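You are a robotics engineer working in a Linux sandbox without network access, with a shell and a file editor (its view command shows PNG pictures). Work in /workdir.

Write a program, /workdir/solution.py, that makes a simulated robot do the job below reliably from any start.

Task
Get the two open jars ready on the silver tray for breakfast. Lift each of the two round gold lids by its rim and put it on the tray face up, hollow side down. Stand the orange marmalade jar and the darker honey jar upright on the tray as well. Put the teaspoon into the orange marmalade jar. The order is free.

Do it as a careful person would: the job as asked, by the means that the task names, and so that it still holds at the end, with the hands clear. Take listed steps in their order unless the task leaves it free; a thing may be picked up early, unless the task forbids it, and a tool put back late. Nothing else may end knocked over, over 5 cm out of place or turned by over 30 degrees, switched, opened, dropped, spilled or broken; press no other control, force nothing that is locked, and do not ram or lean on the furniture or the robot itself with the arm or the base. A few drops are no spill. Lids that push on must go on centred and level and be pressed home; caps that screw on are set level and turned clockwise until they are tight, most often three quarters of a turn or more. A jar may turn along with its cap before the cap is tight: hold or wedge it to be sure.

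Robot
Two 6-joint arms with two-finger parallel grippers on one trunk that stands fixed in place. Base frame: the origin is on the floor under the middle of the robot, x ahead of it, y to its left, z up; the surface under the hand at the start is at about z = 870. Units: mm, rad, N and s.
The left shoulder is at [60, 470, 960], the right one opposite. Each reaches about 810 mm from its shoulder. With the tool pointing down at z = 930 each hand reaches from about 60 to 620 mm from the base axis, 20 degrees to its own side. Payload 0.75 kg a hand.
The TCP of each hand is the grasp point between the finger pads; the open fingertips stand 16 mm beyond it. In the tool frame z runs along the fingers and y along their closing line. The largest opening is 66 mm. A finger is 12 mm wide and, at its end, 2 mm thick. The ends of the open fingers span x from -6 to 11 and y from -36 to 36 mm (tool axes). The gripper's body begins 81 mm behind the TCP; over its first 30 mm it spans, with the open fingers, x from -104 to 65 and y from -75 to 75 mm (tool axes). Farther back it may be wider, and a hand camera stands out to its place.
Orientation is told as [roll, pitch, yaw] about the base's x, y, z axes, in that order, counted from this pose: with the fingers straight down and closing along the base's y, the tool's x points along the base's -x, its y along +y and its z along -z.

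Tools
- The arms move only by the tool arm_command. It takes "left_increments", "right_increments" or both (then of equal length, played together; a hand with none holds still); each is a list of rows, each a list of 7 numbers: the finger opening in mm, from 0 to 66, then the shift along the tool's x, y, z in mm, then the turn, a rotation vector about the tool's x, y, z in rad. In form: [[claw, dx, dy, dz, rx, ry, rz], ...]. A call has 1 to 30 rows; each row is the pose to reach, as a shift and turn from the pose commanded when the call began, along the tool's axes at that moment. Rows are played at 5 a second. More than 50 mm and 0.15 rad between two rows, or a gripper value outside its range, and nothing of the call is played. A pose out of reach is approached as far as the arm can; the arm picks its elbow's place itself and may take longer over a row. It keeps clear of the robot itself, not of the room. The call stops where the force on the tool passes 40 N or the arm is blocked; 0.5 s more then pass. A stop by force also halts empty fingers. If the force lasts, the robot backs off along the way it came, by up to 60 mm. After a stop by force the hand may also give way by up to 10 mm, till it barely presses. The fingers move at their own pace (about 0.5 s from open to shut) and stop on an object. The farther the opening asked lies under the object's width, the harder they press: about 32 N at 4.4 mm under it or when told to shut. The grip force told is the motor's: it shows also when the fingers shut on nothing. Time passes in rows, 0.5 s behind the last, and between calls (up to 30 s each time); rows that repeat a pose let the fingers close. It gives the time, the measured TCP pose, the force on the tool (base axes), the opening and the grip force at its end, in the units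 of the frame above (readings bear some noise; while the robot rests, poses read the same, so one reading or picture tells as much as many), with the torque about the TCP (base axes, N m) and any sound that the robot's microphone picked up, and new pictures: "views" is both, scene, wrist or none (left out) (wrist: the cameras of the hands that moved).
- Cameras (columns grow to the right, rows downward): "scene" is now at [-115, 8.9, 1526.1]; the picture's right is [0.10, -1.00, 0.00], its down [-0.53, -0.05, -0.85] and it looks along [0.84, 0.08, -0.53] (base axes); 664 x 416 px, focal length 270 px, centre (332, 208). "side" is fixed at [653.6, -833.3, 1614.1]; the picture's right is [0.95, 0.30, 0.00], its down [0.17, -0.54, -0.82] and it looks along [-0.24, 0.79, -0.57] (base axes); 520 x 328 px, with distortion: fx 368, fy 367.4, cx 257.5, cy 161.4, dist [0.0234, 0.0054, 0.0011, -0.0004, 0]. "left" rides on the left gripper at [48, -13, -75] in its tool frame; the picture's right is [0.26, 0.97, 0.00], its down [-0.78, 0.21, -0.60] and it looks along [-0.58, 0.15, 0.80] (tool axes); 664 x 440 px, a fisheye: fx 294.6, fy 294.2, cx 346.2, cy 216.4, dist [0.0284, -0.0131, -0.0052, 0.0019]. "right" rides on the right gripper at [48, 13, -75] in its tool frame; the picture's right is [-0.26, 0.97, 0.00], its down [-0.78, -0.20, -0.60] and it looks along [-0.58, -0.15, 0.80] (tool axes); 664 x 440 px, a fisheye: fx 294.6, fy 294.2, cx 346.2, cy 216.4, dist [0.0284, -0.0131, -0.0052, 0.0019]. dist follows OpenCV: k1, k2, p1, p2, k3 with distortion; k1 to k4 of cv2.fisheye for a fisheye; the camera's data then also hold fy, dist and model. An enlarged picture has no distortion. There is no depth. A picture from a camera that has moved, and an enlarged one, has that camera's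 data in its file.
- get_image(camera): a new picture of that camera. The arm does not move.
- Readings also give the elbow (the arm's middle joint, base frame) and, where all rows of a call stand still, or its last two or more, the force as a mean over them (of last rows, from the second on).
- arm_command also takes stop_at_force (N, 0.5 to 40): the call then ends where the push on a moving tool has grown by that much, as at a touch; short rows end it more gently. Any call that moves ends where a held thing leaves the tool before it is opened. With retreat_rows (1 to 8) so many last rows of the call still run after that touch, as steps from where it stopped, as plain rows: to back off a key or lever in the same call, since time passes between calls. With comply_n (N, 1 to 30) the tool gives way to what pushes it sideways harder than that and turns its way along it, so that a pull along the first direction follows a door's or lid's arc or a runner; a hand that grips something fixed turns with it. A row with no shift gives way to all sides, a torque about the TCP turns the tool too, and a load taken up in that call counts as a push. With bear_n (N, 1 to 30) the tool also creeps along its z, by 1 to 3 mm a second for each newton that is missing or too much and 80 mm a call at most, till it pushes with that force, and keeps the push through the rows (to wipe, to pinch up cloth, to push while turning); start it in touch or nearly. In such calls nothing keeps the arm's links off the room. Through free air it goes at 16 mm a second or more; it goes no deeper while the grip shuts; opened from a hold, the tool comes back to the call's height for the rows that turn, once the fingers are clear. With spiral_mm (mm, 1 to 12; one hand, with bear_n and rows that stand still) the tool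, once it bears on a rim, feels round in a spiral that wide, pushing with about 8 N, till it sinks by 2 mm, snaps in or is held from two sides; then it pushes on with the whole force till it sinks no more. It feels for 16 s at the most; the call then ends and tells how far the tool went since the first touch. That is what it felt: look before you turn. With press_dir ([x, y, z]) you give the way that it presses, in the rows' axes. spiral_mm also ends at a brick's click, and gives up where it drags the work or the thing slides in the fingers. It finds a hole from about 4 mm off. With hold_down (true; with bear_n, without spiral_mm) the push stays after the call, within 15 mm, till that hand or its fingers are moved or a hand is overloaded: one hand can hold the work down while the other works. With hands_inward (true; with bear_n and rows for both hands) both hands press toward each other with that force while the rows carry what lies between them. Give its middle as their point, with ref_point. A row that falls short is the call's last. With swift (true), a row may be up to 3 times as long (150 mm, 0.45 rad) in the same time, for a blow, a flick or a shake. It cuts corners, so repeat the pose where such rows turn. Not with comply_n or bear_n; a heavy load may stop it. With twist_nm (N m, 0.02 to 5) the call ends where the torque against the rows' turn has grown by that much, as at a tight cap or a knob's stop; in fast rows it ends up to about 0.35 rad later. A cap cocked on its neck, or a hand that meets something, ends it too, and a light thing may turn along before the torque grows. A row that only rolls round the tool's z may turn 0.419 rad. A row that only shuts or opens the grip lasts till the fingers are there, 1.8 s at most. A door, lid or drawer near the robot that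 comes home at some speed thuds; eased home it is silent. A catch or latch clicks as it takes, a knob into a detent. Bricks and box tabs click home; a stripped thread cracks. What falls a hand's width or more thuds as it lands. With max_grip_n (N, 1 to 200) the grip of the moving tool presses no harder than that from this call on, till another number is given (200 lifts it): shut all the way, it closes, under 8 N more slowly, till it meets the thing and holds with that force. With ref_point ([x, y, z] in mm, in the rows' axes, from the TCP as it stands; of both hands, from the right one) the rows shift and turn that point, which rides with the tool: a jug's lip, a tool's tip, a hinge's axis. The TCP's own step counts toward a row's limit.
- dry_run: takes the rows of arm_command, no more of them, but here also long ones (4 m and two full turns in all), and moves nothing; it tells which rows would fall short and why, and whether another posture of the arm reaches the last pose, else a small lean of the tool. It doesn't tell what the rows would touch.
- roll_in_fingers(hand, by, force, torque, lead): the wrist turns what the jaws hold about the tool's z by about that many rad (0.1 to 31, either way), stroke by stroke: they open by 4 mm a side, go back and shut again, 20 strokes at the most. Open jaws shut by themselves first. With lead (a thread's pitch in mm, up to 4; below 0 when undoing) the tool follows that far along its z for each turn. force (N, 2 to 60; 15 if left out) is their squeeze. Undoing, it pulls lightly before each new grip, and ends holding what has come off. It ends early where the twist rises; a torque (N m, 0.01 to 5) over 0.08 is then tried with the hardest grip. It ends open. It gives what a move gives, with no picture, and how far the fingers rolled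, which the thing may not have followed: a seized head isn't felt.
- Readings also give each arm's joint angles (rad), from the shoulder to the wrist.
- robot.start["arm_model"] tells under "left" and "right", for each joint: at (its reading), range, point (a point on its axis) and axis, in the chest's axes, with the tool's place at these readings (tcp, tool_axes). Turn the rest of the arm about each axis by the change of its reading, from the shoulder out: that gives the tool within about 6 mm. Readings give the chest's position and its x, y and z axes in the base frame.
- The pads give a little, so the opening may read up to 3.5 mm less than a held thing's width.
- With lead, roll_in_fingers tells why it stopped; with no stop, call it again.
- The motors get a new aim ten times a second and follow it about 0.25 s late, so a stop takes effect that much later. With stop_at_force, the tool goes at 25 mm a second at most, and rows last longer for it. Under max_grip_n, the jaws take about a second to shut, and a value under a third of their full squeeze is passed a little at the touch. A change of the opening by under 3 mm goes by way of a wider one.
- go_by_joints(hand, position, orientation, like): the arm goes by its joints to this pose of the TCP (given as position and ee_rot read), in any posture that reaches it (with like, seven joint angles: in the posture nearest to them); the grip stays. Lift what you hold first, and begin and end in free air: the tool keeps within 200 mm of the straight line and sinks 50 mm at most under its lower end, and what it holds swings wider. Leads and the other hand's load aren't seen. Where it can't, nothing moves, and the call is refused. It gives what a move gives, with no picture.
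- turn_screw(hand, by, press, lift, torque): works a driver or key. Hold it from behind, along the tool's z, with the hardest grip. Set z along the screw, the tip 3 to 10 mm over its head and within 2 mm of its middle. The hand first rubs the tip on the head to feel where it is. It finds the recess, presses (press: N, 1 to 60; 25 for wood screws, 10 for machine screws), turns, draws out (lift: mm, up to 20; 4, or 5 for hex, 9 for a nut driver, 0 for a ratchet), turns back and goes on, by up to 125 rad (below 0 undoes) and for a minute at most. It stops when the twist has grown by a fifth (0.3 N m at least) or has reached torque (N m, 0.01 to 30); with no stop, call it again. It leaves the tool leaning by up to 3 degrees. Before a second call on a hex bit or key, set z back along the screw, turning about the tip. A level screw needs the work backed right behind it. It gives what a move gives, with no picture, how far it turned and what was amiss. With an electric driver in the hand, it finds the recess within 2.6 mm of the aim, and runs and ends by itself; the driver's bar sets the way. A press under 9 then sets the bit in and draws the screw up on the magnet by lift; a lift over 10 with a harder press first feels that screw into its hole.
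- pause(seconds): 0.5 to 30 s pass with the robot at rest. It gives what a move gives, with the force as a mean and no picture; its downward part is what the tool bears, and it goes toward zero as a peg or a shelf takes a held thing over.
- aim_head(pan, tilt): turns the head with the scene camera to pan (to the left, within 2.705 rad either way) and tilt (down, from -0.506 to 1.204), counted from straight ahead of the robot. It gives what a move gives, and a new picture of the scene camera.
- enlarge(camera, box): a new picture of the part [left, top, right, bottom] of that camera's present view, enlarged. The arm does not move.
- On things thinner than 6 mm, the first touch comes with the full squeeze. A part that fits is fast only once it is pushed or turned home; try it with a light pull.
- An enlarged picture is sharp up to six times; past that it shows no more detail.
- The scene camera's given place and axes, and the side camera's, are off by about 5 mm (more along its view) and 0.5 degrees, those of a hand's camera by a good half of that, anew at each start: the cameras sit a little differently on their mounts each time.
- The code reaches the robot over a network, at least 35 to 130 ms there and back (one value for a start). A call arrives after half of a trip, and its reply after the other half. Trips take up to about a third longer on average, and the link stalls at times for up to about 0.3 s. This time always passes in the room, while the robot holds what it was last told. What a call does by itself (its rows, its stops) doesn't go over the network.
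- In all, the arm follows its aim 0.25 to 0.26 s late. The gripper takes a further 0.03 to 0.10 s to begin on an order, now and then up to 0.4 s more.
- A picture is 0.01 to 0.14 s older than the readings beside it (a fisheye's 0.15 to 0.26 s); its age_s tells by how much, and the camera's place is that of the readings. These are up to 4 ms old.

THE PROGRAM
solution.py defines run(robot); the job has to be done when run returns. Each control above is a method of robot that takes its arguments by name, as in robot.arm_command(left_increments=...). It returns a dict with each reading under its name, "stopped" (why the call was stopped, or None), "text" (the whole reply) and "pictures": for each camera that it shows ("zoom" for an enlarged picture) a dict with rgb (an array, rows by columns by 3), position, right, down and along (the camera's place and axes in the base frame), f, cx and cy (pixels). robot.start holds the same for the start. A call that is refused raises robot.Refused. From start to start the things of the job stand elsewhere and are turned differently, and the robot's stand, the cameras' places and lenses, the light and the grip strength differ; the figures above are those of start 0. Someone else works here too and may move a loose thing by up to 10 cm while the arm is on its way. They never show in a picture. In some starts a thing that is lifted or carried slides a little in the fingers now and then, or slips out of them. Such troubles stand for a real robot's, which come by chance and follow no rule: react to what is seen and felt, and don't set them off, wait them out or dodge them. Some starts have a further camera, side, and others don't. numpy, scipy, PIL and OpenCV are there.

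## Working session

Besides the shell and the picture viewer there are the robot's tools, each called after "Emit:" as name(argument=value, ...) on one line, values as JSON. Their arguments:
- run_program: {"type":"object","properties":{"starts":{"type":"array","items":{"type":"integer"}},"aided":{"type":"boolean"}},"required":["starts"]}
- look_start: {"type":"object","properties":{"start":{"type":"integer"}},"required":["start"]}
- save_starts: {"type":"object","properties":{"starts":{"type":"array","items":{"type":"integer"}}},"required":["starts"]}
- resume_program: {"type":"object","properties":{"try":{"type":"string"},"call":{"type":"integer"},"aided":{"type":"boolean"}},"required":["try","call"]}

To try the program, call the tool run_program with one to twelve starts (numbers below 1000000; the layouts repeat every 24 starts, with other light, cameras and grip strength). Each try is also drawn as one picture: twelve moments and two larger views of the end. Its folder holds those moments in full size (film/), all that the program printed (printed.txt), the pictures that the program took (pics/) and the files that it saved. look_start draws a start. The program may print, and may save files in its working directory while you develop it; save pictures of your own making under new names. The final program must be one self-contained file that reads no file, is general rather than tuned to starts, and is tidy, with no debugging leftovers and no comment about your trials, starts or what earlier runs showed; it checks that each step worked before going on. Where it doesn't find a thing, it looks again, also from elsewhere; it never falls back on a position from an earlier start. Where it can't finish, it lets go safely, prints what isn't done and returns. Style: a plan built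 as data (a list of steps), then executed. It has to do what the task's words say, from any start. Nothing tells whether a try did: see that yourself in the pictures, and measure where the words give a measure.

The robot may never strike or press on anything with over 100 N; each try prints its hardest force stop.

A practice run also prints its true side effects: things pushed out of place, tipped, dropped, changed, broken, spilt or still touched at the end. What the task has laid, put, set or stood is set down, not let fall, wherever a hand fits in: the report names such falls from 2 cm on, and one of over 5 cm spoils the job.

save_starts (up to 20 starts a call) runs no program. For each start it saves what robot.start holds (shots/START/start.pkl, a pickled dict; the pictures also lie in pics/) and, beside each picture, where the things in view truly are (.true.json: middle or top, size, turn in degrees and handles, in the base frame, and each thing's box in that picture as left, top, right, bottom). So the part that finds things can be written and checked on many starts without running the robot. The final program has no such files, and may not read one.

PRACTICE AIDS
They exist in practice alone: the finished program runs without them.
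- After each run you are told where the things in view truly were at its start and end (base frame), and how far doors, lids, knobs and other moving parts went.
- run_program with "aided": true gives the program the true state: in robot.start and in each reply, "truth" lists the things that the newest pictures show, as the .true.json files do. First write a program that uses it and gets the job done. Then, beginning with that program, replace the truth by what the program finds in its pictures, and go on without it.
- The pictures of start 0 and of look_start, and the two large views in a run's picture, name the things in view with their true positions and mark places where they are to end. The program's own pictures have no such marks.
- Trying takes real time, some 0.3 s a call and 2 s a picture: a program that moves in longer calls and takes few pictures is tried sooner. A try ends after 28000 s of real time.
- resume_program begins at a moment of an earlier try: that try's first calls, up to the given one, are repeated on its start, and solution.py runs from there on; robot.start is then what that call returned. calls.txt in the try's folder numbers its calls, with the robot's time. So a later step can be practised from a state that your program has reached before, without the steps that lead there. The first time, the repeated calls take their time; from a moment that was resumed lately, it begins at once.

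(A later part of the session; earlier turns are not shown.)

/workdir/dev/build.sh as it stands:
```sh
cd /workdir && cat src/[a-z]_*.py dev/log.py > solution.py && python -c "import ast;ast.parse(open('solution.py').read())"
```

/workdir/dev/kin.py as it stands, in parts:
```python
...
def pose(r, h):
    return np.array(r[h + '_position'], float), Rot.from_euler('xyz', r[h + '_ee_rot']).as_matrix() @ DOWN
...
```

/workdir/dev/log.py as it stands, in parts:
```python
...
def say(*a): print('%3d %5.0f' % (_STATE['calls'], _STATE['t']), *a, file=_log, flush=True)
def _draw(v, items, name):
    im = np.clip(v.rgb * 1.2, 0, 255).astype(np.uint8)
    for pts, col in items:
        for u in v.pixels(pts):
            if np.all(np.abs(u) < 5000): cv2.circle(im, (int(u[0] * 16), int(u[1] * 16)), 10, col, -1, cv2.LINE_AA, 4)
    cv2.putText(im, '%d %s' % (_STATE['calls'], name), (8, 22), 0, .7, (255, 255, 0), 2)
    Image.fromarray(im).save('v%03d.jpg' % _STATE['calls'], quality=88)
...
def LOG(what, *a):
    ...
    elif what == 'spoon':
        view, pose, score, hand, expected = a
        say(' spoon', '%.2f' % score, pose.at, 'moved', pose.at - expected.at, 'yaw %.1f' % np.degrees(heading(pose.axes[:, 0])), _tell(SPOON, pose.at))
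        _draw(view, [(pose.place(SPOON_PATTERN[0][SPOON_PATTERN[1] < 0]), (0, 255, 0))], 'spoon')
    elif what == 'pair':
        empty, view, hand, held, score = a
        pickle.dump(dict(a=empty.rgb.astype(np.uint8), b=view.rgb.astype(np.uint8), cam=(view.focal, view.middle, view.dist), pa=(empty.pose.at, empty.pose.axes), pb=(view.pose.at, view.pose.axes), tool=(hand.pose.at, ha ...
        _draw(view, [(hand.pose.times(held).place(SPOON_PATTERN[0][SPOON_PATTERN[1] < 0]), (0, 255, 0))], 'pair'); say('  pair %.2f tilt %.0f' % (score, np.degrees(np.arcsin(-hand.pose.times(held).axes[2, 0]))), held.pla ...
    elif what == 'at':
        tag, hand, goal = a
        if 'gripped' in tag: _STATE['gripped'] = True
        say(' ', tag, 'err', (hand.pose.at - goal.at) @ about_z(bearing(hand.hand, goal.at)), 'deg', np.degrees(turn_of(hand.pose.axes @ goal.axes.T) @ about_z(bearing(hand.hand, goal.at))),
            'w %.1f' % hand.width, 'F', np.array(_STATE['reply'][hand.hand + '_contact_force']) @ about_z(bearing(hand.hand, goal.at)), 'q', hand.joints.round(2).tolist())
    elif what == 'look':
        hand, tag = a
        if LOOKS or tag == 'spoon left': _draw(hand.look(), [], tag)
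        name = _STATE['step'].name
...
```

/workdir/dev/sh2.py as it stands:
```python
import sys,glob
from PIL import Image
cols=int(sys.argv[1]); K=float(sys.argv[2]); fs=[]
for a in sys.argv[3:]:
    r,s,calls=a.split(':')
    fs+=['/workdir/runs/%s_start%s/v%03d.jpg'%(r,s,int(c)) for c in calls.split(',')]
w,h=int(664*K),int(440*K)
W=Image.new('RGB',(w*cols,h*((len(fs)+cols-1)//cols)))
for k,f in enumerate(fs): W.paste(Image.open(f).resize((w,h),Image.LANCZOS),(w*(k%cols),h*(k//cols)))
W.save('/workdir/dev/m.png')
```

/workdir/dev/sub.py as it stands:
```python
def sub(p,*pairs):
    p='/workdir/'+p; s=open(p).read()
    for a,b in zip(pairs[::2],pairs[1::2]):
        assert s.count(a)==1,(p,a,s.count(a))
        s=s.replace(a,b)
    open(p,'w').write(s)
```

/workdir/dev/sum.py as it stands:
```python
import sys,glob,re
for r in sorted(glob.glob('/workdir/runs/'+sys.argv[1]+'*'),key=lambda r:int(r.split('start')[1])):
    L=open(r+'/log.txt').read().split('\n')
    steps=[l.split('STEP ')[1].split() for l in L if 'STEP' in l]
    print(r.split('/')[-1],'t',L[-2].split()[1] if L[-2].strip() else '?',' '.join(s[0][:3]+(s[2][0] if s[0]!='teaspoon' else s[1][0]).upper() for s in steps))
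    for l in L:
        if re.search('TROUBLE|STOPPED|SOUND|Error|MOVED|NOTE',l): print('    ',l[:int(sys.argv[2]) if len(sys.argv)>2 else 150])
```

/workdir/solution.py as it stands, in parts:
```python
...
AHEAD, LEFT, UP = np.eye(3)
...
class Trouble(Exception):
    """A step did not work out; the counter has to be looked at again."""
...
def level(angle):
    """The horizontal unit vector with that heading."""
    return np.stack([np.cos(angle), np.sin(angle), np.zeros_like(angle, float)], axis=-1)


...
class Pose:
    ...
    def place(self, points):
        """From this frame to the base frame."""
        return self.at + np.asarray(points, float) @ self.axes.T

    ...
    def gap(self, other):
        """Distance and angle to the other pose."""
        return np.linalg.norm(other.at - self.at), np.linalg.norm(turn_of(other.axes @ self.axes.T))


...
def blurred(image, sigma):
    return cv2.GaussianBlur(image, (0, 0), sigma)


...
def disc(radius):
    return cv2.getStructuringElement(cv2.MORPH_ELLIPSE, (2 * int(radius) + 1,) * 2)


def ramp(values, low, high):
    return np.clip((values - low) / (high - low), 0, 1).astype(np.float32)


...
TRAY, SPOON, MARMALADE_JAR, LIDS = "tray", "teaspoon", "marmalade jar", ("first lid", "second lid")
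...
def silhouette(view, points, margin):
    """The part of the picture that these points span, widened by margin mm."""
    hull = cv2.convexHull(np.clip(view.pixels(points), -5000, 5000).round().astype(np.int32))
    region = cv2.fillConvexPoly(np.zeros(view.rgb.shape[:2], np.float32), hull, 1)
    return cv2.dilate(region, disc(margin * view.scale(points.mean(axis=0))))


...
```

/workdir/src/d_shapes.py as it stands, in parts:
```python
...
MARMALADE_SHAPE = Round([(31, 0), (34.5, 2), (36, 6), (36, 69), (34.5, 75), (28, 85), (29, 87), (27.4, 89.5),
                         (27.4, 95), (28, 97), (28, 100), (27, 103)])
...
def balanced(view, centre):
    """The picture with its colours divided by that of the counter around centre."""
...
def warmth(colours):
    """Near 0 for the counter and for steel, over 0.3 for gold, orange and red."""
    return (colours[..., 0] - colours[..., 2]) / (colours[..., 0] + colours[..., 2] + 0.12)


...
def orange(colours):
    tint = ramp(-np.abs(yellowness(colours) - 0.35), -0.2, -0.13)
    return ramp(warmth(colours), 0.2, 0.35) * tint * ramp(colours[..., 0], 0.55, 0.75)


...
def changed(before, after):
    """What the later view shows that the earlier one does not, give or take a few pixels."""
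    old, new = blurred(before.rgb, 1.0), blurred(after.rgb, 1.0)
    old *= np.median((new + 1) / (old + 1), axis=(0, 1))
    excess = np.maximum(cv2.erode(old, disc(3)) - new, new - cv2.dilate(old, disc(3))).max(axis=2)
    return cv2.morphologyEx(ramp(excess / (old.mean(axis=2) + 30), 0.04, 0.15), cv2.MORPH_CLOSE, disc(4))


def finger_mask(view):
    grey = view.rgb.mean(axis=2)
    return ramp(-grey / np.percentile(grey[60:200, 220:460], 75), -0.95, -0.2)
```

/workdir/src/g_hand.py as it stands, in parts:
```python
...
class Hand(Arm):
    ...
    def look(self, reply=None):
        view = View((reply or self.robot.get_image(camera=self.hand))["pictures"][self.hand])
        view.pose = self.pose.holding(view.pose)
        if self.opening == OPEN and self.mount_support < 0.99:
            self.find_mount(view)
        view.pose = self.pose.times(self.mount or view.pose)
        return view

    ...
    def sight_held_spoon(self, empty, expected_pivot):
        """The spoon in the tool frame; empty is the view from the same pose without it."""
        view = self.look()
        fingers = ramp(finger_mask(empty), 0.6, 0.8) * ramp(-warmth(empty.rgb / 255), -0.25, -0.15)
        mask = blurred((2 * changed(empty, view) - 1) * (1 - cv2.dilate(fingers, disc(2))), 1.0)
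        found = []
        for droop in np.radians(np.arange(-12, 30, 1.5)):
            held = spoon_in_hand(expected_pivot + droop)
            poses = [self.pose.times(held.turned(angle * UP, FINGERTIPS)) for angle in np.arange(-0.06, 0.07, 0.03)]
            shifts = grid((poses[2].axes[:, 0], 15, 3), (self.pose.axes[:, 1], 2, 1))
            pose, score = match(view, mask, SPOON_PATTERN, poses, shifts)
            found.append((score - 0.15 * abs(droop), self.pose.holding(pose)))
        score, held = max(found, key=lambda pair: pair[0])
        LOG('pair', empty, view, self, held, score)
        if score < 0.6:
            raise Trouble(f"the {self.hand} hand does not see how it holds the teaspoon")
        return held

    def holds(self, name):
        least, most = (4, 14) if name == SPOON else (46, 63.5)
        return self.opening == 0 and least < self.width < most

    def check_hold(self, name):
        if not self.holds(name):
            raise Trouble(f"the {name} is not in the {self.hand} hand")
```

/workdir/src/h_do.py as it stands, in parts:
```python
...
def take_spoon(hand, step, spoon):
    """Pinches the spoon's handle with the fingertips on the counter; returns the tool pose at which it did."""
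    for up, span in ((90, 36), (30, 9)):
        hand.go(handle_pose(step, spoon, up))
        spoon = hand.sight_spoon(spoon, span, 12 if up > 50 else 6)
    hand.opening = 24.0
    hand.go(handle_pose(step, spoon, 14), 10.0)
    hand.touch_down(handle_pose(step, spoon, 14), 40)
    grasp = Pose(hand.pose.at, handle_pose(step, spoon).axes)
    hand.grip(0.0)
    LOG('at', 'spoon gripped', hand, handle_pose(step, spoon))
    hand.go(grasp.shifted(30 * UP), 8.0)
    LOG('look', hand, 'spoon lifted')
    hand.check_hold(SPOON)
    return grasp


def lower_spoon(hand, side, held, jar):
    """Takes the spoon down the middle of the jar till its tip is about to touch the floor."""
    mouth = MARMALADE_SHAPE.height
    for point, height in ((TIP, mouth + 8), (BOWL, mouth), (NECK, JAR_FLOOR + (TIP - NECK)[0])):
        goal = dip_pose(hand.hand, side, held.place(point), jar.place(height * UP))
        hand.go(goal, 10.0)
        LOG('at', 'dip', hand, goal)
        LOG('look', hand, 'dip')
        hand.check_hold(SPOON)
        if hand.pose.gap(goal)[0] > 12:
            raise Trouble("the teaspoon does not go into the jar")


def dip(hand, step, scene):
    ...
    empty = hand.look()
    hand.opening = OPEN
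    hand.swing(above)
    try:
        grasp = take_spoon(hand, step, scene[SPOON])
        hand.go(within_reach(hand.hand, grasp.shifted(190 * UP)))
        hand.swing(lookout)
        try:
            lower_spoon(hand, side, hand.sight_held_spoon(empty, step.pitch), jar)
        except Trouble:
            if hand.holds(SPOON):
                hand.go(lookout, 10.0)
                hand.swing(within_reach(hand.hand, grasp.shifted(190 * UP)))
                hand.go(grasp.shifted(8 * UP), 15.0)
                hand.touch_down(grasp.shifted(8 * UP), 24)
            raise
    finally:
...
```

View /workdir/dev/m.png

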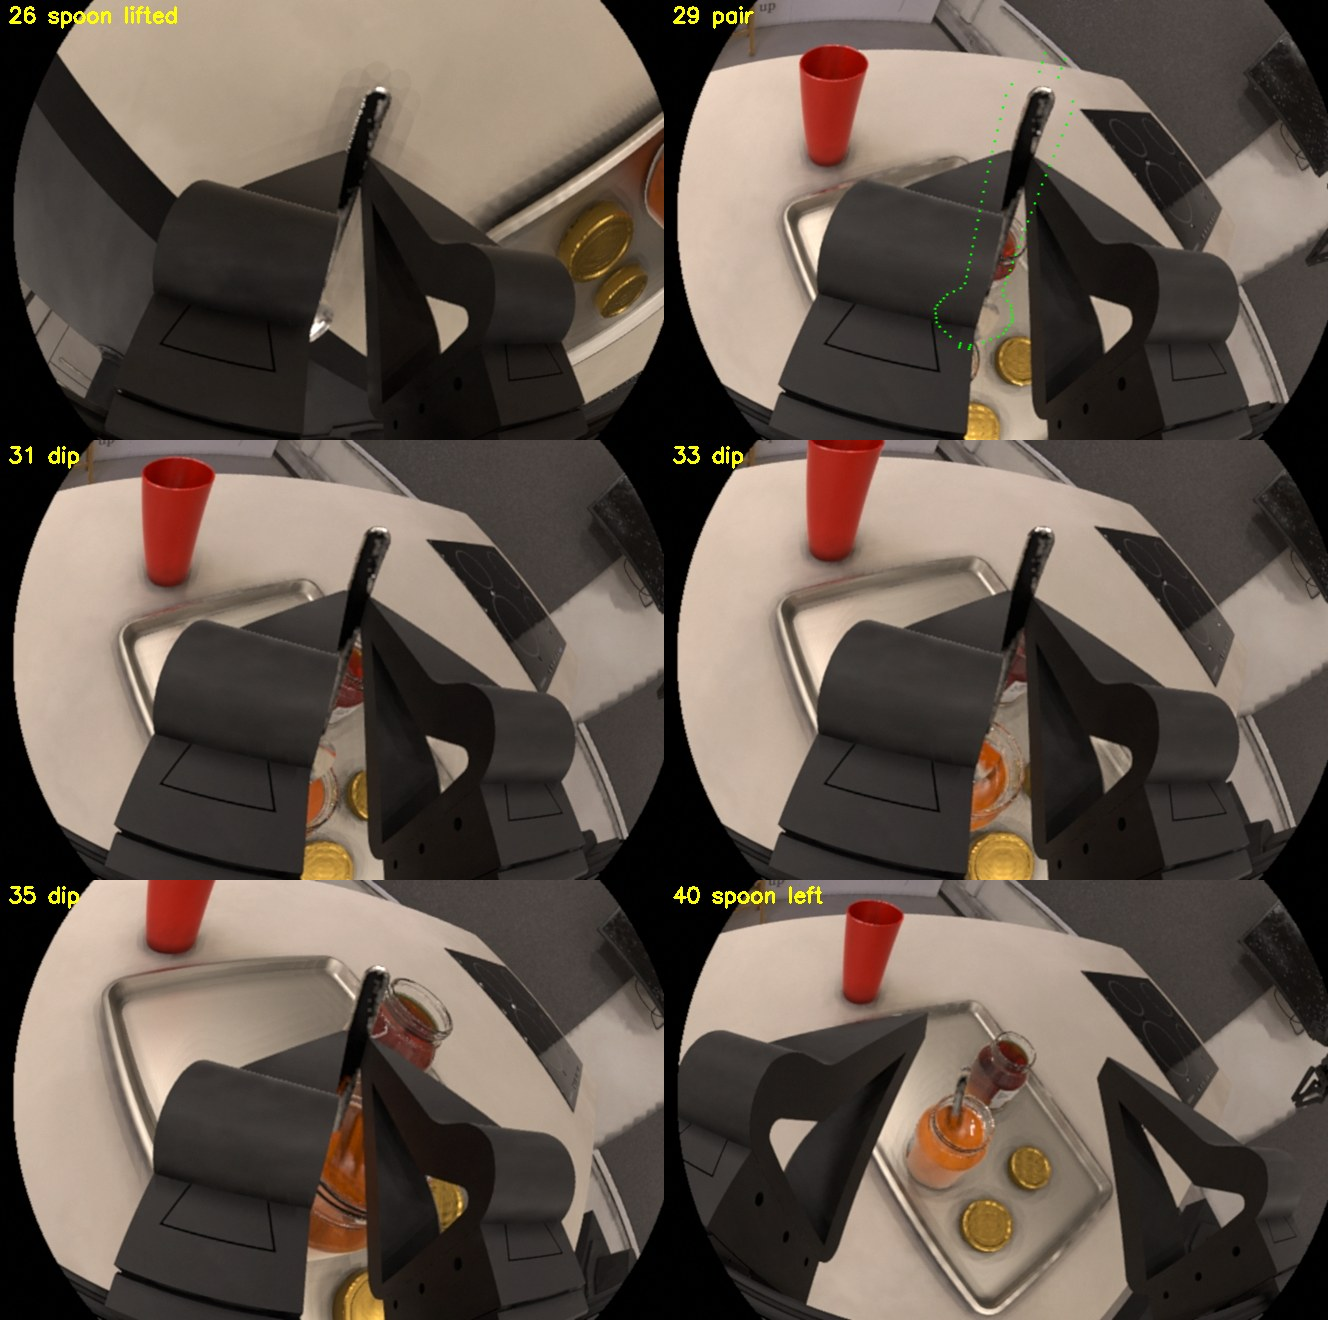

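```bash
cd /workdir; python - <<'E'
exec(open('dev/sub.py').read())
sub('src/d_shapes.py','''    return ramp(-grey / np.percentile(grey[60:200, 220:460], 75), -0.95, -0.2)
''','''    return ramp(-grey / np.percentile(grey[60:200, 220:460], 75), -0.95, -0.2)


def past_fingers(view):
    """The part of the picture that the fingers leave free."""
    fingers = ramp(finger_mask(view), 0.6, 0.8) * ramp(-warmth(view.rgb / 255), -0.25, -0.15)
    return 1 - cv2.dilate(fingers, disc(2))
''')
sub('src/g_hand.py','''        fingers = ramp(finger_mask(empty), 0.6, 0.8) * ramp(-warmth(empty.rgb / 255), -0.25, -0.15)
        mask = blurred((2 * changed(empty, view) - 1) * (1 - cv2.dilate(fingers, disc(2))), 1.0)
''','''        mask = blurred((2 * changed(empty, view) - 1) * past_fingers(empty), 1.0)
''','''    def holds(self, name):''','''    def check_marmalade_below(self, empty, jar):
        """The marmalade has to show between the fingers; empty is a view that tells where they hide it."""
        view = self.look()
        surface = jar.place(22 * level(np.arange(0, 6.3, 0.4)) + 72 * UP)
        region = silhouette(view, surface, 0) * past_fingers(empty) * view.usable
        share = ((orange(balanced(view, jar.at)) * region).sum() + 50) / (region.sum() + 50)
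        LOG('below', view, surface, share, region.sum())
        if share < 0.1:
            raise Trouble("the marmalade jar is not under the teaspoon")

    def holds(self, name):''')
sub('src/h_do.py','''def lower_spoon(hand, side, held, jar):
    """Takes the spoon down the middle of the jar till its tip is about to touch the floor."""
    mouth = MARMALADE_SHAPE.height
''','''def lower_spoon(hand, step, side, empty, jar):
    """Takes the spoon down the middle of the jar till its tip is about to touch the floor."""
    held, mouth = hand.sight_held_spoon(empty, step.pitch), MARMALADE_SHAPE.height
''','''        hand.check_hold(SPOON)
        if hand.pose.gap(goal)[0] > 12:''','''        hand.check_hold(SPOON)
        hand.check_marmalade_below(empty, jar)
        if hand.pose.gap(goal)[0] > 12:''',
'lower_spoon(hand, side, hand.sight_held_spoon(empty, step.pitch), jar)','lower_spoon(hand, step, side, empty, jar)')
sub('dev/log.py',"""    elif what == 'at':""","""    elif what == 'below':
        view, surface, share, area = a
        say('  below %.2f area %d' % (share, area)); _draw(view, [(surface, (0, 255, 0))], 'below %.2f' % share)
    elif what == 'at':""")
E
sh dev/build.sh; python -c "import ast;ast.parse(open('solution.py').read())"
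```

```text
(no output)
```

Emit:
run_program(starts=[48,49,50,51,52,53,54,55,56,57,58,59], aided=true)

```text
start 48: the program ran to its end; ended at 319 s after 182 calls; force stops 0; side effects: none; picture: runs/038_start48/film.png
truly, at the start (base frame, mm): lid middle [470.0, 356.0, 877.0], turned -180.0 degrees; baking tray middle [560.0, 96.0, 879.0], turned -90.0 degrees; lid middle [470.0, -164.0, 877.0], turned -180.0 degrees; honey jar middle [660.0, -283.0, 918.0], turned -17.0 degrees; orange marmalade jar middle [702.0, 359.0, 921.0], turned 30.0 degrees; teaspoon middle [361.0, 286.0, 877.0], turned -111.0 degrees; hob power key middle [399.0, -775.0, 874.0], slid to -0.0 (shut 0.0, open 2.0)
truly, at the end (base frame, mm): lid middle [534.0, 179.0, 881.0], turned 164.0 degrees; baking tray middle [560.0, 96.0, 879.0], turned -90.0 degrees; lid middle [504.0, -15.0, 881.0], turned -171.0 degrees; honey jar middle [595.0, -22.0, 922.0], turned 5.0 degrees; orange marmalade jar middle [594.0, 88.0, 925.0], turned 6.0 degrees; teaspoon middle [601.0, 91.0, 943.0], turned 142.0 degrees; hob power key middle [399.0, -775.0, 874.0], slid to -0.0 (shut 0.0, open 2.0); hob minus key middle [399.0, -815.0, 874.0], slid to -0.0 (shut 0.0, open 2.0); hob plus key middle [399.0, -855.0, 874.0], slid to -0.0 (shut 0.0, open 2.0); hob one zone key middle [399.0, -915.0, 874.0], slid to -0.0 (shut 0.0, open 2.0)
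truly, parts that move: hob power key slides from 0 (shut) to 2 (open) mm: -0 at the start, -0 to -0 on the way, -0 at the end; hob minus key slides from 0 (shut) to 2 (open) mm: -0 at the start, -0 to -0 on the way, -0 at the end; hob plus key slides from 0 (shut) to 2 (open) mm: -0 at the start, -0 to -0 on the way, -0 at the end; hob one zone key slides from 0 (shut) to 2 (open) mm: -0 at the start, -0 to -0 on the way, -0 at the end; island upper wide drawer slides from 0 (shut) to 430 (open) mm: 0 at the start, 0 to 0 on the way, 0 at the end
Lids and jars are on the tray, the teaspoon is in the marmalade.

start 49: the program ran to its end; ended at 317 s after 174 calls; force stops 0; side effects: none; picture: runs/038_start49/film.png
truly, at the start (base frame, mm): lid middle [470.0, 274.0, 877.0], turned -180.0 degrees; baking tray middle [560.0, 14.0, 879.0], turned -90.0 degrees; lid middle [470.0, -246.0, 877.0], turned -180.0 degrees; honey jar middle [619.0, -357.0, 918.0], turned 115.0 degrees; orange marmalade jar middle [709.0, 302.0, 921.0], turned -144.0 degrees; teaspoon middle [325.0, 20.0, 877.0], turned -54.0 degrees; hob power key middle [399.0, -775.0, 874.0], slid to -0.0 (shut 0.0, open 2.0)
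truly, at the end (base frame, mm): lid middle [505.0, 39.0, 881.0], turned 162.0 degrees; baking tray middle [560.0, 14.0, 879.0], turned -90.0 degrees; lid middle [531.0, -67.0, 881.0], turned -167.0 degrees; honey jar middle [612.0, -94.0, 922.0], turned 139.0 degrees; orange marmalade jar middle [602.0, 66.0, 925.0], turned -168.0 degrees; teaspoon middle [609.0, 63.0, 943.0], turned 112.0 degrees; hob power key middle [399.0, -775.0, 874.0], slid to -0.0 (shut 0.0, open 2.0); hob minus key middle [399.0, -815.0, 874.0], slid to -0.0 (shut 0.0, open 2.0); hob plus key middle [399.0, -855.0, 874.0], slid to -0.0 (shut 0.0, open 2.0); hob one zone key middle [399.0, -915.0, 874.0], slid to -0.0 (shut 0.0, open 2.0)
truly, parts that move: hob power key slides from 0 (shut) to 2 (open) mm: -0 at the start, -0 to -0 on the way, -0 at the end; hob minus key slides from 0 (shut) to 2 (open) mm: -0 at the start, -0 to -0 on the way, -0 at the end; hob plus key slides from 0 (shut) to 2 (open) mm: -0 at the start, -0 to -0 on the way, -0 at the end; hob one zone key slides from 0 (shut) to 2 (open) mm: -0 at the start, -0 to -0 on the way, -0 at the end; island upper wide drawer slides from 0 (shut) to 430 (open) mm: 0 at the start, 0 to 0 on the way, 0 at the end
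Lids and jars are on the tray, the teaspoon is in the marmalade.

start 50: the program ran to its end; ended at 391 s after 211 calls; force stops 0; side effects: none; picture: runs/038_start50/film.png
truly, at the start (base frame, mm): lid middle [470.0, 164.0, 877.0], turned 180.0 degrees; baking tray middle [596.0, -141.0, 879.0], turned -3.0 degrees; lid middle [470.0, -356.0, 877.0], turned 180.0 degrees; honey jar middle [666.0, -478.0, 918.0], turned -40.0 degrees; orange marmalade jar middle [724.0, 230.0, 921.0], turned -118.0 degrees; teaspoon middle [316.0, 86.0, 877.0], turned 72.0 degrees
truly, at the end (base frame, mm): lid middle [484.0, -85.0, 881.0], turned 165.0 degrees; baking tray middle [596.0, -141.0, 879.0], turned -3.0 degrees; lid middle [511.0, -164.0, 881.0], turned -162.0 degrees; honey jar middle [642.0, -180.0, 922.0], turned -15.0 degrees; orange marmalade jar middle [587.0, -91.0, 925.0], turned -167.0 degrees; teaspoon middle [596.0, -91.0, 944.0], turned -180.0 degrees; hob power key middle [399.0, -925.0, 874.0], slid to -0.0 (shut 0.0, open 2.0)
truly, parts that move: hob power key slides from 0 (shut) to 2 (open) mm: -0 at the start, -0 to -0 on the way, -0 at the end; island upper wide drawer slides from 0 (shut) to 430 (open) mm: 0 at the start, 0 to 0 on the way, 0 at the end
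Lids and jars are on the tray, the teaspoon is in the marmalade.

start 51: the program ran to its end; ended at 390 s after 211 calls; force stops 0; side effects: none; picture: runs/038_start51/film.png
truly, at the start (base frame, mm): lid middle [470.0, -39.0, 877.0], turned 180.0 degrees; baking tray middle [560.0, -299.0, 879.0], turned -90.0 degrees; lid middle [470.0, -559.0, 877.0], turned 180.0 degrees; honey jar middle [740.0, -561.0, 918.0], turned -34.0 degrees; orange marmalade jar middle [627.0, 76.0, 921.0], turned 118.0 degrees; teaspoon middle [310.0, -279.0, 877.0], turned 61.0 degrees
truly, at the end (base frame, mm): lid middle [535.0, -188.0, 881.0], turned 164.0 degrees; baking tray middle [560.0, -299.0, 879.0], turned -90.0 degrees; lid middle [517.0, -381.0, 881.0], turned -157.0 degrees; honey jar middle [609.0, -416.0, 922.0], turned -22.0 degrees; orange marmalade jar middle [613.0, -268.0, 925.0], turned 62.0 degrees; teaspoon middle [623.0, -269.0, 944.0], turned -165.0 degrees
truly, parts that move: island upper wide drawer slides from 0 (shut) to 430 (open) mm: 0 at the start, 0 to 0 on the way, 0 at the end
Lids and jars are on the tray, the teaspoon is in the marmalade.

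start 52: the program ran to its end; ended at 372 s after 203 calls; force stops 0; side effects: spilled 4 ml or g; something was spilt; picture: runs/038_start52/film.png
truly, at the start (base frame, mm): lid middle [470.0, 200.0, 877.0], turned -180.0 degrees; baking tray middle [560.0, -60.0, 879.0], turned -90.0 degrees; lid middle [470.0, -320.0, 877.0], turned -180.0 degrees; honey jar middle [639.0, -460.0, 918.0], turned 69.0 degrees; orange marmalade jar middle [579.0, 256.0, 921.0], turned -62.0 degrees; teaspoon middle [340.0, 93.0, 877.0], turned -159.0 degrees
truly, at the end (base frame, mm): lid middle [491.0, 60.0, 881.0], turned 170.0 degrees; baking tray middle [560.0, -60.0, 879.0], turned -90.0 degrees; lid middle [503.0, -166.0, 881.0], turned -166.0 degrees; honey jar middle [597.0, -161.0, 922.0], turned 99.0 degrees; orange marmalade jar middle [537.0, 2.0, 925.0], turned -85.0 degrees; teaspoon middle [342.0, 89.0, 877.0], turned -157.0 degrees; hob power key middle [399.0, -925.0, 874.0], slid to -0.0 (shut 0.0, open 2.0)
truly, parts that move: hob power key slides from 0 (shut) to 2 (open) mm: -0 at the start, -0 to -0 on the way, -0 at the end; island upper wide drawer slides from 0 (shut) to 430 (open) mm: 0 at the start, 0 to 0 on the way, 0 at the end
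Not done: teaspoon (not found)

start 53: the program ran to its end; ended at 313 s after 170 calls; force stops 0; side effects: none; picture: runs/038_start53/film.png
truly, at the start (base frame, mm): lid middle [470.0, 205.0, 877.0], turned 180.0 degrees; baking tray middle [560.0, -55.0, 879.0], turned -90.0 degrees; lid middle [470.0, -315.0, 877.0], turned 180.0 degrees; honey jar middle [584.0, -445.0, 918.0], turned 123.0 degrees; orange marmalade jar middle [624.0, 350.0, 921.0], turned -155.0 degrees; teaspoon middle [327.0, -49.0, 877.0], turned 44.0 degrees
truly, at the end (base frame, mm): lid middle [502.0, 69.0, 881.0], turned 170.0 degrees; baking tray middle [560.0, -55.0, 879.0], turned -90.0 degrees; lid middle [505.0, -174.0, 881.0], turned -167.0 degrees; honey jar middle [603.0, -176.0, 922.0], turned 147.0 degrees; orange marmalade jar middle [550.0, -2.0, 925.0], turned 174.0 degrees; teaspoon middle [563.0, 1.0, 944.0], turned -91.0 degrees; hob power key middle [399.0, -875.0, 874.0], slid to -0.0 (shut 0.0, open 2.0); hob minus key middle [399.0, -915.0, 874.0], slid to -0.0 (shut 0.0, open 2.0)
truly, parts that move: hob power key slides from 0 (shut) to 2 (open) mm: -0 at the start, -0 to -0 on the way, -0 at the end; hob minus key slides from 0 (shut) to 2 (open) mm: -0 at the start, -0 to -0 on the way, -0 at the end; island upper wide drawer slides from 0 (shut) to 430 (open) mm: 0 at the start, 0 to 0 on the way, 0 at the end
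Lids and jars are on the tray, the teaspoon is in the marmalade.

start 54: the program ran to its end; ended at 357 s after 195 calls; force stops 0; side effects: none; picture: runs/038_start54/film.png
truly, at the start (base frame, mm): lid middle [470.0, 142.0, 877.0], turned 180.0 degrees; baking tray middle [584.0, -129.0, 879.0], turned 91.0 degrees; lid middle [470.0, -378.0, 877.0], turned 180.0 degrees; honey jar middle [557.0, -466.0, 918.0], turned 18.0 degrees; orange marmalade jar middle [615.0, 244.0, 921.0], turned 155.0 degrees; teaspoon middle [340.0, 38.0, 877.0], turned 170.0 degrees
truly, at the end (base frame, mm): lid middle [528.0, -135.0, 881.0], turned 142.0 degrees; baking tray middle [584.0, -129.0, 879.0], turned 91.0 degrees; lid middle [533.0, -247.0, 881.0], turned -170.0 degrees; honey jar middle [638.0, -246.0, 922.0], turned 39.0 degrees; orange marmalade jar middle [527.0, -16.0, 925.0], turned 130.0 degrees; teaspoon middle [535.0, -13.0, 945.0], turned 172.0 degrees
truly, parts that move: island upper wide drawer slides from 0 (shut) to 430 (open) mm: 0 at the start, 0 to 0 on the way, 0 at the end
Lids and jars are on the tray, the teaspoon is in the marmalade.

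start 55: the program ran to its end; ended at 337 s after 179 calls; force stops 0; side effects: none; picture: runs/038_start55/film.png
truly, at the start (base frame, mm): lid middle [470.0, 212.0, 877.0], turned 180.0 degrees; baking tray middle [560.0, -48.0, 879.0], turned -90.0 degrees; lid middle [470.0, -308.0, 877.0], turned 180.0 degrees; honey jar middle [746.0, -283.0, 918.0], turned -2.0 degrees; orange marmalade jar middle [734.0, 234.0, 921.0], turned -39.0 degrees; teaspoon middle [318.0, 116.0, 877.0], turned 47.0 degrees
truly, at the end (base frame, mm): lid middle [507.0, 62.0, 881.0], turned 169.0 degrees; baking tray middle [560.0, -48.0, 879.0], turned -90.0 degrees; lid middle [529.0, -132.0, 881.0], turned -166.0 degrees; honey jar middle [611.0, -92.0, 922.0], turned 18.0 degrees; orange marmalade jar middle [569.0, 12.0, 925.0], turned -61.0 degrees; teaspoon middle [576.0, 7.0, 943.0], turned 110.0 degrees; hob power key middle [399.0, -875.0, 874.0], slid to -0.0 (shut 0.0, open 2.0); hob minus key middle [399.0, -915.0, 874.0], slid to -0.0 (shut 0.0, open 2.0)
truly, parts that move: hob power key slides from 0 (shut) to 2 (open) mm: -0 at the start, -0 to -0 on the way, -0 at the end; hob minus key slides from 0 (shut) to 2 (open) mm: -0 at the start, -0 to -0 on the way, -0 at the end; island upper wide drawer slides from 0 (shut) to 430 (open) mm: 0 at the start, 0 to 0 on the way, 0 at the end
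Lids and jars are on the tray, the teaspoon is in the marmalade.

start 56: the program ran to its end; ended at 440 s after 227 calls; force stops 0; side effects: spilled 4 ml or g; something was spilt; picture: runs/038_start56/film.png
truly, at the start (base frame, mm): lid middle [470.0, 453.0, 877.0], turned -180.0 degrees; baking tray middle [560.0, 193.0, 879.0], turned -90.0 degrees; lid middle [470.0, -67.0, 877.0], turned -180.0 degrees; honey jar middle [562.0, -149.0, 918.0], turned 68.0 degrees; orange marmalade jar middle [734.0, 457.0, 921.0], turned 32.0 degrees; teaspoon middle [366.0, 151.0, 877.0], turned -89.0 degrees
truly, at the end (base frame, mm): lid middle [535.0, 278.0, 881.0], turned 161.0 degrees; baking tray middle [560.0, 193.0, 879.0], turned -90.0 degrees; lid middle [592.0, 139.0, 881.0], turned -160.0 degrees; honey jar middle [502.0, 83.0, 922.0], turned 88.0 degrees; orange marmalade jar middle [623.0, 236.0, 925.0], turned 10.0 degrees; teaspoon middle [365.0, 150.0, 877.0], turned -89.0 degrees; hob power key middle [399.0, -825.0, 874.0], slid to -0.0 (shut 0.0, open 2.0); hob minus key middle [399.0, -865.0, 874.0], slid to -0.0 (shut 0.0, open 2.0); hob plus key middle [399.0, -905.0, 874.0], slid to -0.0 (shut 0.0, open 2.0)
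truly, parts that move: hob power key slides from 0 (shut) to 2 (open) mm: -0 at the start, -0 to -0 on the way, -0 at the end; hob minus key slides from 0 (shut) to 2 (open) mm: -0 at the start, -0 to -0 on the way, -0 at the end; hob plus key slides from 0 (shut) to 2 (open) mm: -0 at the start, -0 to -0 on the way, -0 at the end; island upper wide drawer slides from 0 (shut) to 430 (open) mm: 0 at the start, 0 to 0 on the way, 0 at the end
Not done: teaspoon (not found)

start 57: the program ran to its end; ended at 314 s after 163 calls; force stops 0; side effects: none; picture: runs/038_start57/film.png
truly, at the start (base frame, mm): lid middle [470.0, 240.0, 877.0], turned 180.0 degrees; baking tray middle [560.0, -20.0, 879.0], turned -90.0 degrees; lid middle [470.0, -280.0, 877.0], turned 180.0 degrees; honey jar middle [637.0, -335.0, 918.0], turned -61.0 degrees; orange marmalade jar middle [560.0, 316.0, 921.0], turned 70.0 degrees; teaspoon middle [359.0, 206.0, 877.0], turned -91.0 degrees
truly, at the end (base frame, mm): lid middle [507.0, 87.0, 881.0], turned 169.0 degrees; baking tray middle [560.0, -20.0, 879.0], turned -90.0 degrees; lid middle [501.0, -82.0, 881.0], turned -166.0 degrees; honey jar middle [602.0, -122.0, 922.0], turned -43.0 degrees; orange marmalade jar middle [575.0, 32.0, 925.0], turned 47.0 degrees; teaspoon middle [584.0, 37.0, 945.0], turned -175.0 degrees
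truly, parts that move: island upper wide drawer slides from 0 (shut) to 430 (open) mm: 0 at the start, 0 to 0 on the way, 0 at the end
Lids and jars are on the tray, the teaspoon is in the marmalade.

start 58: the program ran to its end; ended at 300 s after 166 calls; force stops 0; side effects: none; picture: runs/038_start58/film.png
truly, at the start (base frame, mm): lid middle [470.0, 355.0, 877.0], turned -180.0 degrees; baking tray middle [571.0, 110.0, 879.0], turned -87.0 degrees; lid middle [470.0, -165.0, 877.0], turned -180.0 degrees; honey jar middle [653.0, -224.0, 918.0], turned 177.0 degrees; orange marmalade jar middle [638.0, 389.0, 921.0], turned -83.0 degrees; teaspoon middle [321.0, 130.0, 877.0], turned 21.0 degrees
truly, at the end (base frame, mm): lid middle [510.0, 116.0, 881.0], turned 158.0 degrees; baking tray middle [571.0, 110.0, 879.0], turned -87.0 degrees; lid middle [526.0, -6.0, 881.0], turned -172.0 degrees; honey jar middle [627.0, -4.0, 922.0], turned -167.0 degrees; orange marmalade jar middle [610.0, 160.0, 925.0], turned -104.0 degrees; teaspoon middle [611.0, 152.0, 944.0], turned 113.0 degrees; hob power key middle [399.0, -875.0, 874.0], slid to -0.0 (shut 0.0, open 2.0); hob minus key middle [399.0, -915.0, 874.0], slid to -0.0 (shut 0.0, open 2.0)
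truly, parts that move: hob power key slides from 0 (shut) to 2 (open) mm: -0 at the start, -0 to -0 on the way, -0 at the end; hob minus key slides from 0 (shut) to 2 (open) mm: -0 at the start, -0 to -0 on the way, -0 at the end; island upper wide drawer slides from 0 (shut) to 430 (open) mm: 0 at the start, 0 to 0 on the way, 0 at the end
Lids and jars are on the tray, the teaspoon is in the marmalade.

start 59: the program ran to its end; ended at 307 s after 166 calls; force stops 0; side effects: none; picture: runs/038_start59/film.png
truly, at the start (base frame, mm): lid middle [470.0, 175.0, 877.0], turned 180.0 degrees; baking tray middle [560.0, -85.0, 879.0], turned -90.0 degrees; lid middle [470.0, -345.0, 877.0], turned 180.0 degrees; honey jar middle [699.0, -341.0, 918.0], turned -30.0 degrees; orange marmalade jar middle [697.0, 243.0, 921.0], turned 43.0 degrees; teaspoon middle [348.0, 69.0, 877.0], turned 50.0 degrees
truly, at the end (base frame, mm): lid middle [501.0, 19.0, 881.0], turned 171.0 degrees; baking tray middle [560.0, -85.0, 879.0], turned -90.0 degrees; lid middle [531.0, -165.0, 881.0], turned -165.0 degrees; honey jar middle [602.0, -91.0, 922.0], turned -7.0 degrees; orange marmalade jar middle [594.0, 25.0, 925.0], turned 23.0 degrees; teaspoon middle [605.0, 24.0, 944.0], turned 108.0 degrees; hob power key middle [399.0, -875.0, 874.0], slid to -0.0 (shut 0.0, open 2.0); hob minus key middle [399.0, -915.0, 874.0], slid to -0.0 (shut 0.0, open 2.0)
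truly, parts that move: hob power key slides from 0 (shut) to 2 (open) mm: -0 at the start, -0 to -0 on the way, -0 at the end; hob minus key slides from 0 (shut) to 2 (open) mm: -0 at the start, -0 to -0 on the way, -0 at the end; island upper wide drawer slides from 0 (shut) to 430 (open) mm: 0 at the start, 0 to 0 on the way, 0 at the end
Lids and jars are on the tray, the teaspoon is in the marmalade.
```

```bash
cd /workdir; python dev/sum.py 038 170; for s in 52 56; do sed -n '/STEP teaspoon/,$p' runs/038_start$s/log.txt | cut -c1-260; done; grep -H below runs/038_*/log.txt | awk '{printf "%s %s/%s  ", substr($1,10,8), $(NF-2), $NF; if (NR%3==0) print ""}'
```

```text
038_start48 t 319 marL secR firL honR teaL
038_start49 t 316 firR marL secL honR teaL
038_start50 t 391 firR honR secL marL marR teaR
038_start51 t 390 firR secR honR marL marR teaR
     134   249 NOTE missing ['tray']
     137   254 NOTE missing ['tray']
038_start52 t 372 honR marL firR secL teaL
     153   272 MOVED teaspoon [340.0, 93.0, 877.0] -> [341.0, 90.0, 877.0] yaw -159.0 -> -158.0 tilt 5
     175   316 TROUBLE the marmalade jar is not under the teaspoon
     181   328 NOTE missing ['teaspoon']
     184   333 NOTE missing ['teaspoon']
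     187   339 NOTE missing ['teaspoon']
     195   353 NOTE missing ['teaspoon']
     195   353 NOTE missing ['teaspoon']
     195   353 NOTE missing ['teaspoon']
     203   372 NOTE missing ['teaspoon']
     203   372 NOTE missing ['teaspoon']
     203   372 NOTE missing ['teaspoon']
038_start53 t 313 honR marL firR secL teaR
038_start54 t 357 honR marL firR secL secR teaL
038_start55 t 336 marL firR secL honR teaL
     176   331 NOTE missing ['teaspoon']
038_start56 t 440 firL marL secL honR marL teaL
      46    91 TROUBLE the left hand does not see the marmalade jar where it was
     121   234 NOTE missing ['second lid']
     154   295 NOTE missing ['second lid']
     200   386 TROUBLE the marmalade jar is not under the teaspoon
     205   394 NOTE missing ['second lid', 'teaspoon']
     208   399 NOTE missing ['teaspoon']
     211   405 NOTE missing ['teaspoon']
     219   420 NOTE missing ['teaspoon']
     219   420 NOTE missing ['teaspoon']
     219   420 NOTE missing ['teaspoon']
     227   440 NOTE missing ['teaspoon']
     227   440 NOTE missing ['teaspoon']
     227   440 NOTE missing ['teaspoon']
038_start57 t 314 marL honR firL secR teaL
038_start58 t 300 firR marL secL honR teaL
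038_start59 t 306 firR secL honR marL teaL
132   232 STEP teaspoon left 0 0.0 0.0 None
135   247  sight marmalade jar sup 0.70 vis 1.00 cov 0.79 at [530.1  -3.5 884.7] moved [-28.2  -5.9  14.7] tilt [0.9 2.6] mount 1.00 true [537.0, 2.0] foot [874.0, 977.0] tilt 0 yaw -85.0
137   249  sight marmalade jar sup 0.79 vis 1.00 cov 0.79 at [529.5  -5.3 884.7] moved [-0.6 -1.7 -0. ] tilt [0.3 3.1] mount 1.00 true [537.0, 2.0] foot [874.0, 977.0] tilt 0 yaw -85.0
142   258  spoon 0.70 [332.5  81.5 872. ] moved [-17. -13.   2.] yaw -156.7 true [340.0, 93.0] foot [870.0, 884.0] tilt 0 yaw -159.0
144   260  spoon 0.70 [333.5  84.5 872. ] moved [1. 3. 0.] yaw -156.7 true [340.0, 93.0] foot [870.0, 884.0] tilt 0 yaw -159.0
151   270   touch [  1.2  -4.4  -7.4 -10.3 -15.2 -15.3 -15.5]
153   272 MOVED teaspoon [340.0, 93.0, 877.0] -> [341.0, 90.0, 877.0] yaw -159.0 -> -158.0 tilt 5
153   272   spoon gripped err [ 0.7 -0.3 -0.9] deg [-0.1 -0.5  0.1] w 7.4 F [ 1.5  0.2 -0.4] q [-0.87, 0.52, 1.41, 0.0, 1.21, 1.86]
154   274   look spoon lifted true [342.0, 90.0] foot [897.0, 914.0] tilt 5 yaw -157.0
157   282   pair 1.18 tilt 72 [ 3. -0. 16.] true [563.0, -9.0] foot [1011.0, 1151.0] tilt 73 yaw 161.0
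158   284   dip err [ 0.6 -1.   0.3] deg [ 0.  -0.1 -0.1] w 7.4 F [ 3.6 -1.5  6.5] q [-0.75, 0.51, 1.2, -0.0, 0.1, 2.97]
158   284   look dip true [562.0, -10.0] foot [985.0, 1126.0] tilt 74 yaw 161.0
159   284   below 0.82 area 1135
160   286   dip err [-0.1 -1.  -1.3] deg [-0.2  0.3 -0. ] w 7.4 F [23.9 -1.2  0.7] q [-0.76, 0.5, 1.33, -0.0, -0.01, 2.97]
160   286   look dip true [550.0, -8.0] foot [950.0, 1090.0] tilt 73 yaw 161.0
161   286   below 0.41 area 1707
162   289   dip err [-0.  -0.  -1.1] deg [ 0.1  0.2 -0. ] w 7.4 F [0.1 1.5 5.3] q [-0.77, 0.57, 1.46, -0.0, -0.21, 2.97]
162   289   look dip true [541.0, -9.0] foot [882.0, 1022.0] tilt 73 yaw 159.0
163   289   below 0.07 area 3942
170   309   touch [ 0.4 -3.6 -7.8 -8.5 -8.6]
175   316   look spoon left true [342.0, 89.0] foot [869.0, 885.0] tilt 5 yaw -157.0
175   316 TROUBLE the marmalade jar is not under the teaspoon
181   328 NOTE missing ['teaspoon']
184   333 NOTE missing ['teaspoon']
187   339 NOTE missing ['teaspoon']
195   353 NOTE missing ['teaspoon']
195   353 NOTE missing ['teaspoon']
195   353 NOTE missing ['teaspoon']
203   372 NOTE missing ['teaspoon']
203   372 NOTE missing ['teaspoon']
203   372 NOTE missing ['teaspoon']
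203   372 scene mar [558.   2.][21.  0.] hon [ 618. -164.][21. -3.] fir [ 520. -169.][17. -3.] tra [572. -60.][12.  0.] cup [878.  -9.] sec [506.  62.][15.  2.] 0.99 /0.84/1.0 0.67 /0.67/1.0 0.65 /0.83/1.0 0.97 /1.00/1.0 0.91 /1.00/0.9 0.46 0.54/0.99/0.78 H0.1
157   299 STEP teaspoon left 0 0.0 0.0 None
160   314  sight marmalade jar sup 0.81 vis 1.00 cov 0.71 at [619.5 244.4 870.8] moved [2.5 6.4 0.8] tilt [3.5 0.7] mount 1.00 true [623.0, 236.0] foot [874.0, 977.0] tilt 0 yaw 10.0
162   316  sight marmalade jar sup 0.84 vis 1.00 cov 0.67 at [620.5 245.6 870.7] moved [ 1.   1.2 -0.1] tilt [3.5 0.8] mount 1.00 true [623.0, 236.0] foot [874.0, 977.0] tilt 0 yaw 10.0
167   326  spoon 0.82 [359.5 152.5 870. ] moved [4. 0. 0.] yaw -88.4 true [366.0, 151.0] foot [870.0, 884.0] tilt 0 yaw -89.0
169   329  spoon 0.80 [364.5 154.5 872. ] moved [5. 2. 2.] yaw -86.7 true [366.0, 151.0] foot [870.0, 884.0] tilt 0 yaw -89.0
176   337   touch [ -0.2  -6.9  -8.7 -12.1 -14.8 -14.8 -14.8]
178   340   spoon gripped err [-0.4 -1.5 -0.4] deg [-0.1 -0.4 -0.3] w 7.3 F [ 3.7 -1.9 -0.4] q [-0.74, 0.29, 1.78, 0.0, 1.07, 0.77]
179   342   look spoon lifted true [364.0, 151.0] foot [898.0, 916.0] tilt 4 yaw -88.0
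182   351   pair 1.07 tilt 74 [ 0.  -0.  16.2] true [646.0, 237.0] foot [1009.0, 1150.0] tilt 77 yaw -170.0
183   353   dip err [-0.   0.1 -1.9] deg [-0.   0.3  0. ] w 7.3 F [9.3 0.  2.6] q [-0.34, 0.3, 1.57, -0.0, -0.05, 2.97]
183   353   look dip true [641.0, 241.0] foot [984.0, 1125.0] tilt 77 yaw -171.0
184   353   below 0.73 area 1486
185   355   dip err [ 0.3 -0.6  0.9] deg [0.1 0.3 0.1] w 7.3 F [1.9 0.8 4.4] q [-0.35, 0.31, 1.66, -0.0, -0.16, 2.97]
185   355   look dip true [632.0, 239.0] foot [953.0, 1094.0] tilt 77 yaw -171.0
186   355   below 0.37 area 1840
187   358   dip err [ 0.5 -1.4  1. ] deg [0.1 0.1 0.1] w 7.3 F [1.9 0.2 5.3] q [-0.36, 0.41, 1.78, -0.0, -0.37, 2.97]
187   358   look dip true [623.0, 233.0] foot [884.0, 1026.0] tilt 77 yaw -171.0
188   358   below 0.08 area 4132
195   379   touch [ 0.5 -4.2 -7.4 -8.4 -8.8]
200   386   look spoon left true [365.0, 150.0] foot [870.0, 884.0] tilt 0 yaw -89.0
200   386 TROUBLE the marmalade jar is not under the teaspoon
205   394 NOTE missing ['second lid', 'teaspoon']
208   399 NOTE missing ['teaspoon']
211   405 NOTE missing ['teaspoon']
219   420 NOTE missing ['teaspoon']
219   420 NOTE missing ['teaspoon']
219   420 NOTE missing ['teaspoon']
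227   440 NOTE missing ['teaspoon']
227   440 NOTE missing ['teaspoon']
227   440 NOTE missing ['teaspoon']
227   440 scene fir [528. 281.][-7.  3.] tra [550. 198.][-10.   5.] cup [836. 242.] mar [616. 238.][-7.  2.] hon [495.  85.][-7.  2.] sec [585. 146.][-7.  7.] 0.98 /0.68/1.0 0.65 /0.70/1.0 0.62 /0.79/1.0 0.89 /1.00/1.0 0.69 /1.00/0.5 0.47 0.42/0.00/0.52 0.39/0
start48/ 0.82/1242  start48/ 0.38/1566  start48/ 0.23/4337  
start49/ 0.14/2193  start49/ 0.42/2813  start49/ 0.16/3714  
start50/ 0.47/294  start50/ 0.48/525  start50/ 0.50/2542  
start51/ 0.89/905  start51/ 0.12/1236  start51/ 0.43/3376  
start52/ 0.82/1135  start52/ 0.41/1707  start52/ 0.07/3942  
start53/ 0.75/1537  start53/ 0.50/2186  start53/ 0.50/2764  
start54/ 0.72/624  start54/ 0.59/940  start54/ 0.49/3530  
start55/ 0.77/2104  start55/ 0.60/2781  start55/ 0.35/3654  
start56/ 0.73/1486  start56/ 0.37/1840  start56/ 0.08/4132  
start57/ 0.81/1446  start57/ 0.43/1784  start57/ 0.17/3666  
start58/ 0.51/2674  start58/ 0.26/3523  start58/ 0.42/4790  
start59/ 0.99/814  start59/ 0.74/1151  start59/ 0.32/2349  
```

```bash
cd /workdir; g(){ grep below runs/038_start$1/log.txt | awk '{print $1}' | paste -sd,; }; python dev/sh2.py 3 0.66 038:52:$(g 52) 038:56:$(g 56) 038:49:$(g 49) 038:51:$(g 51)
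```

```text
(no output)
```

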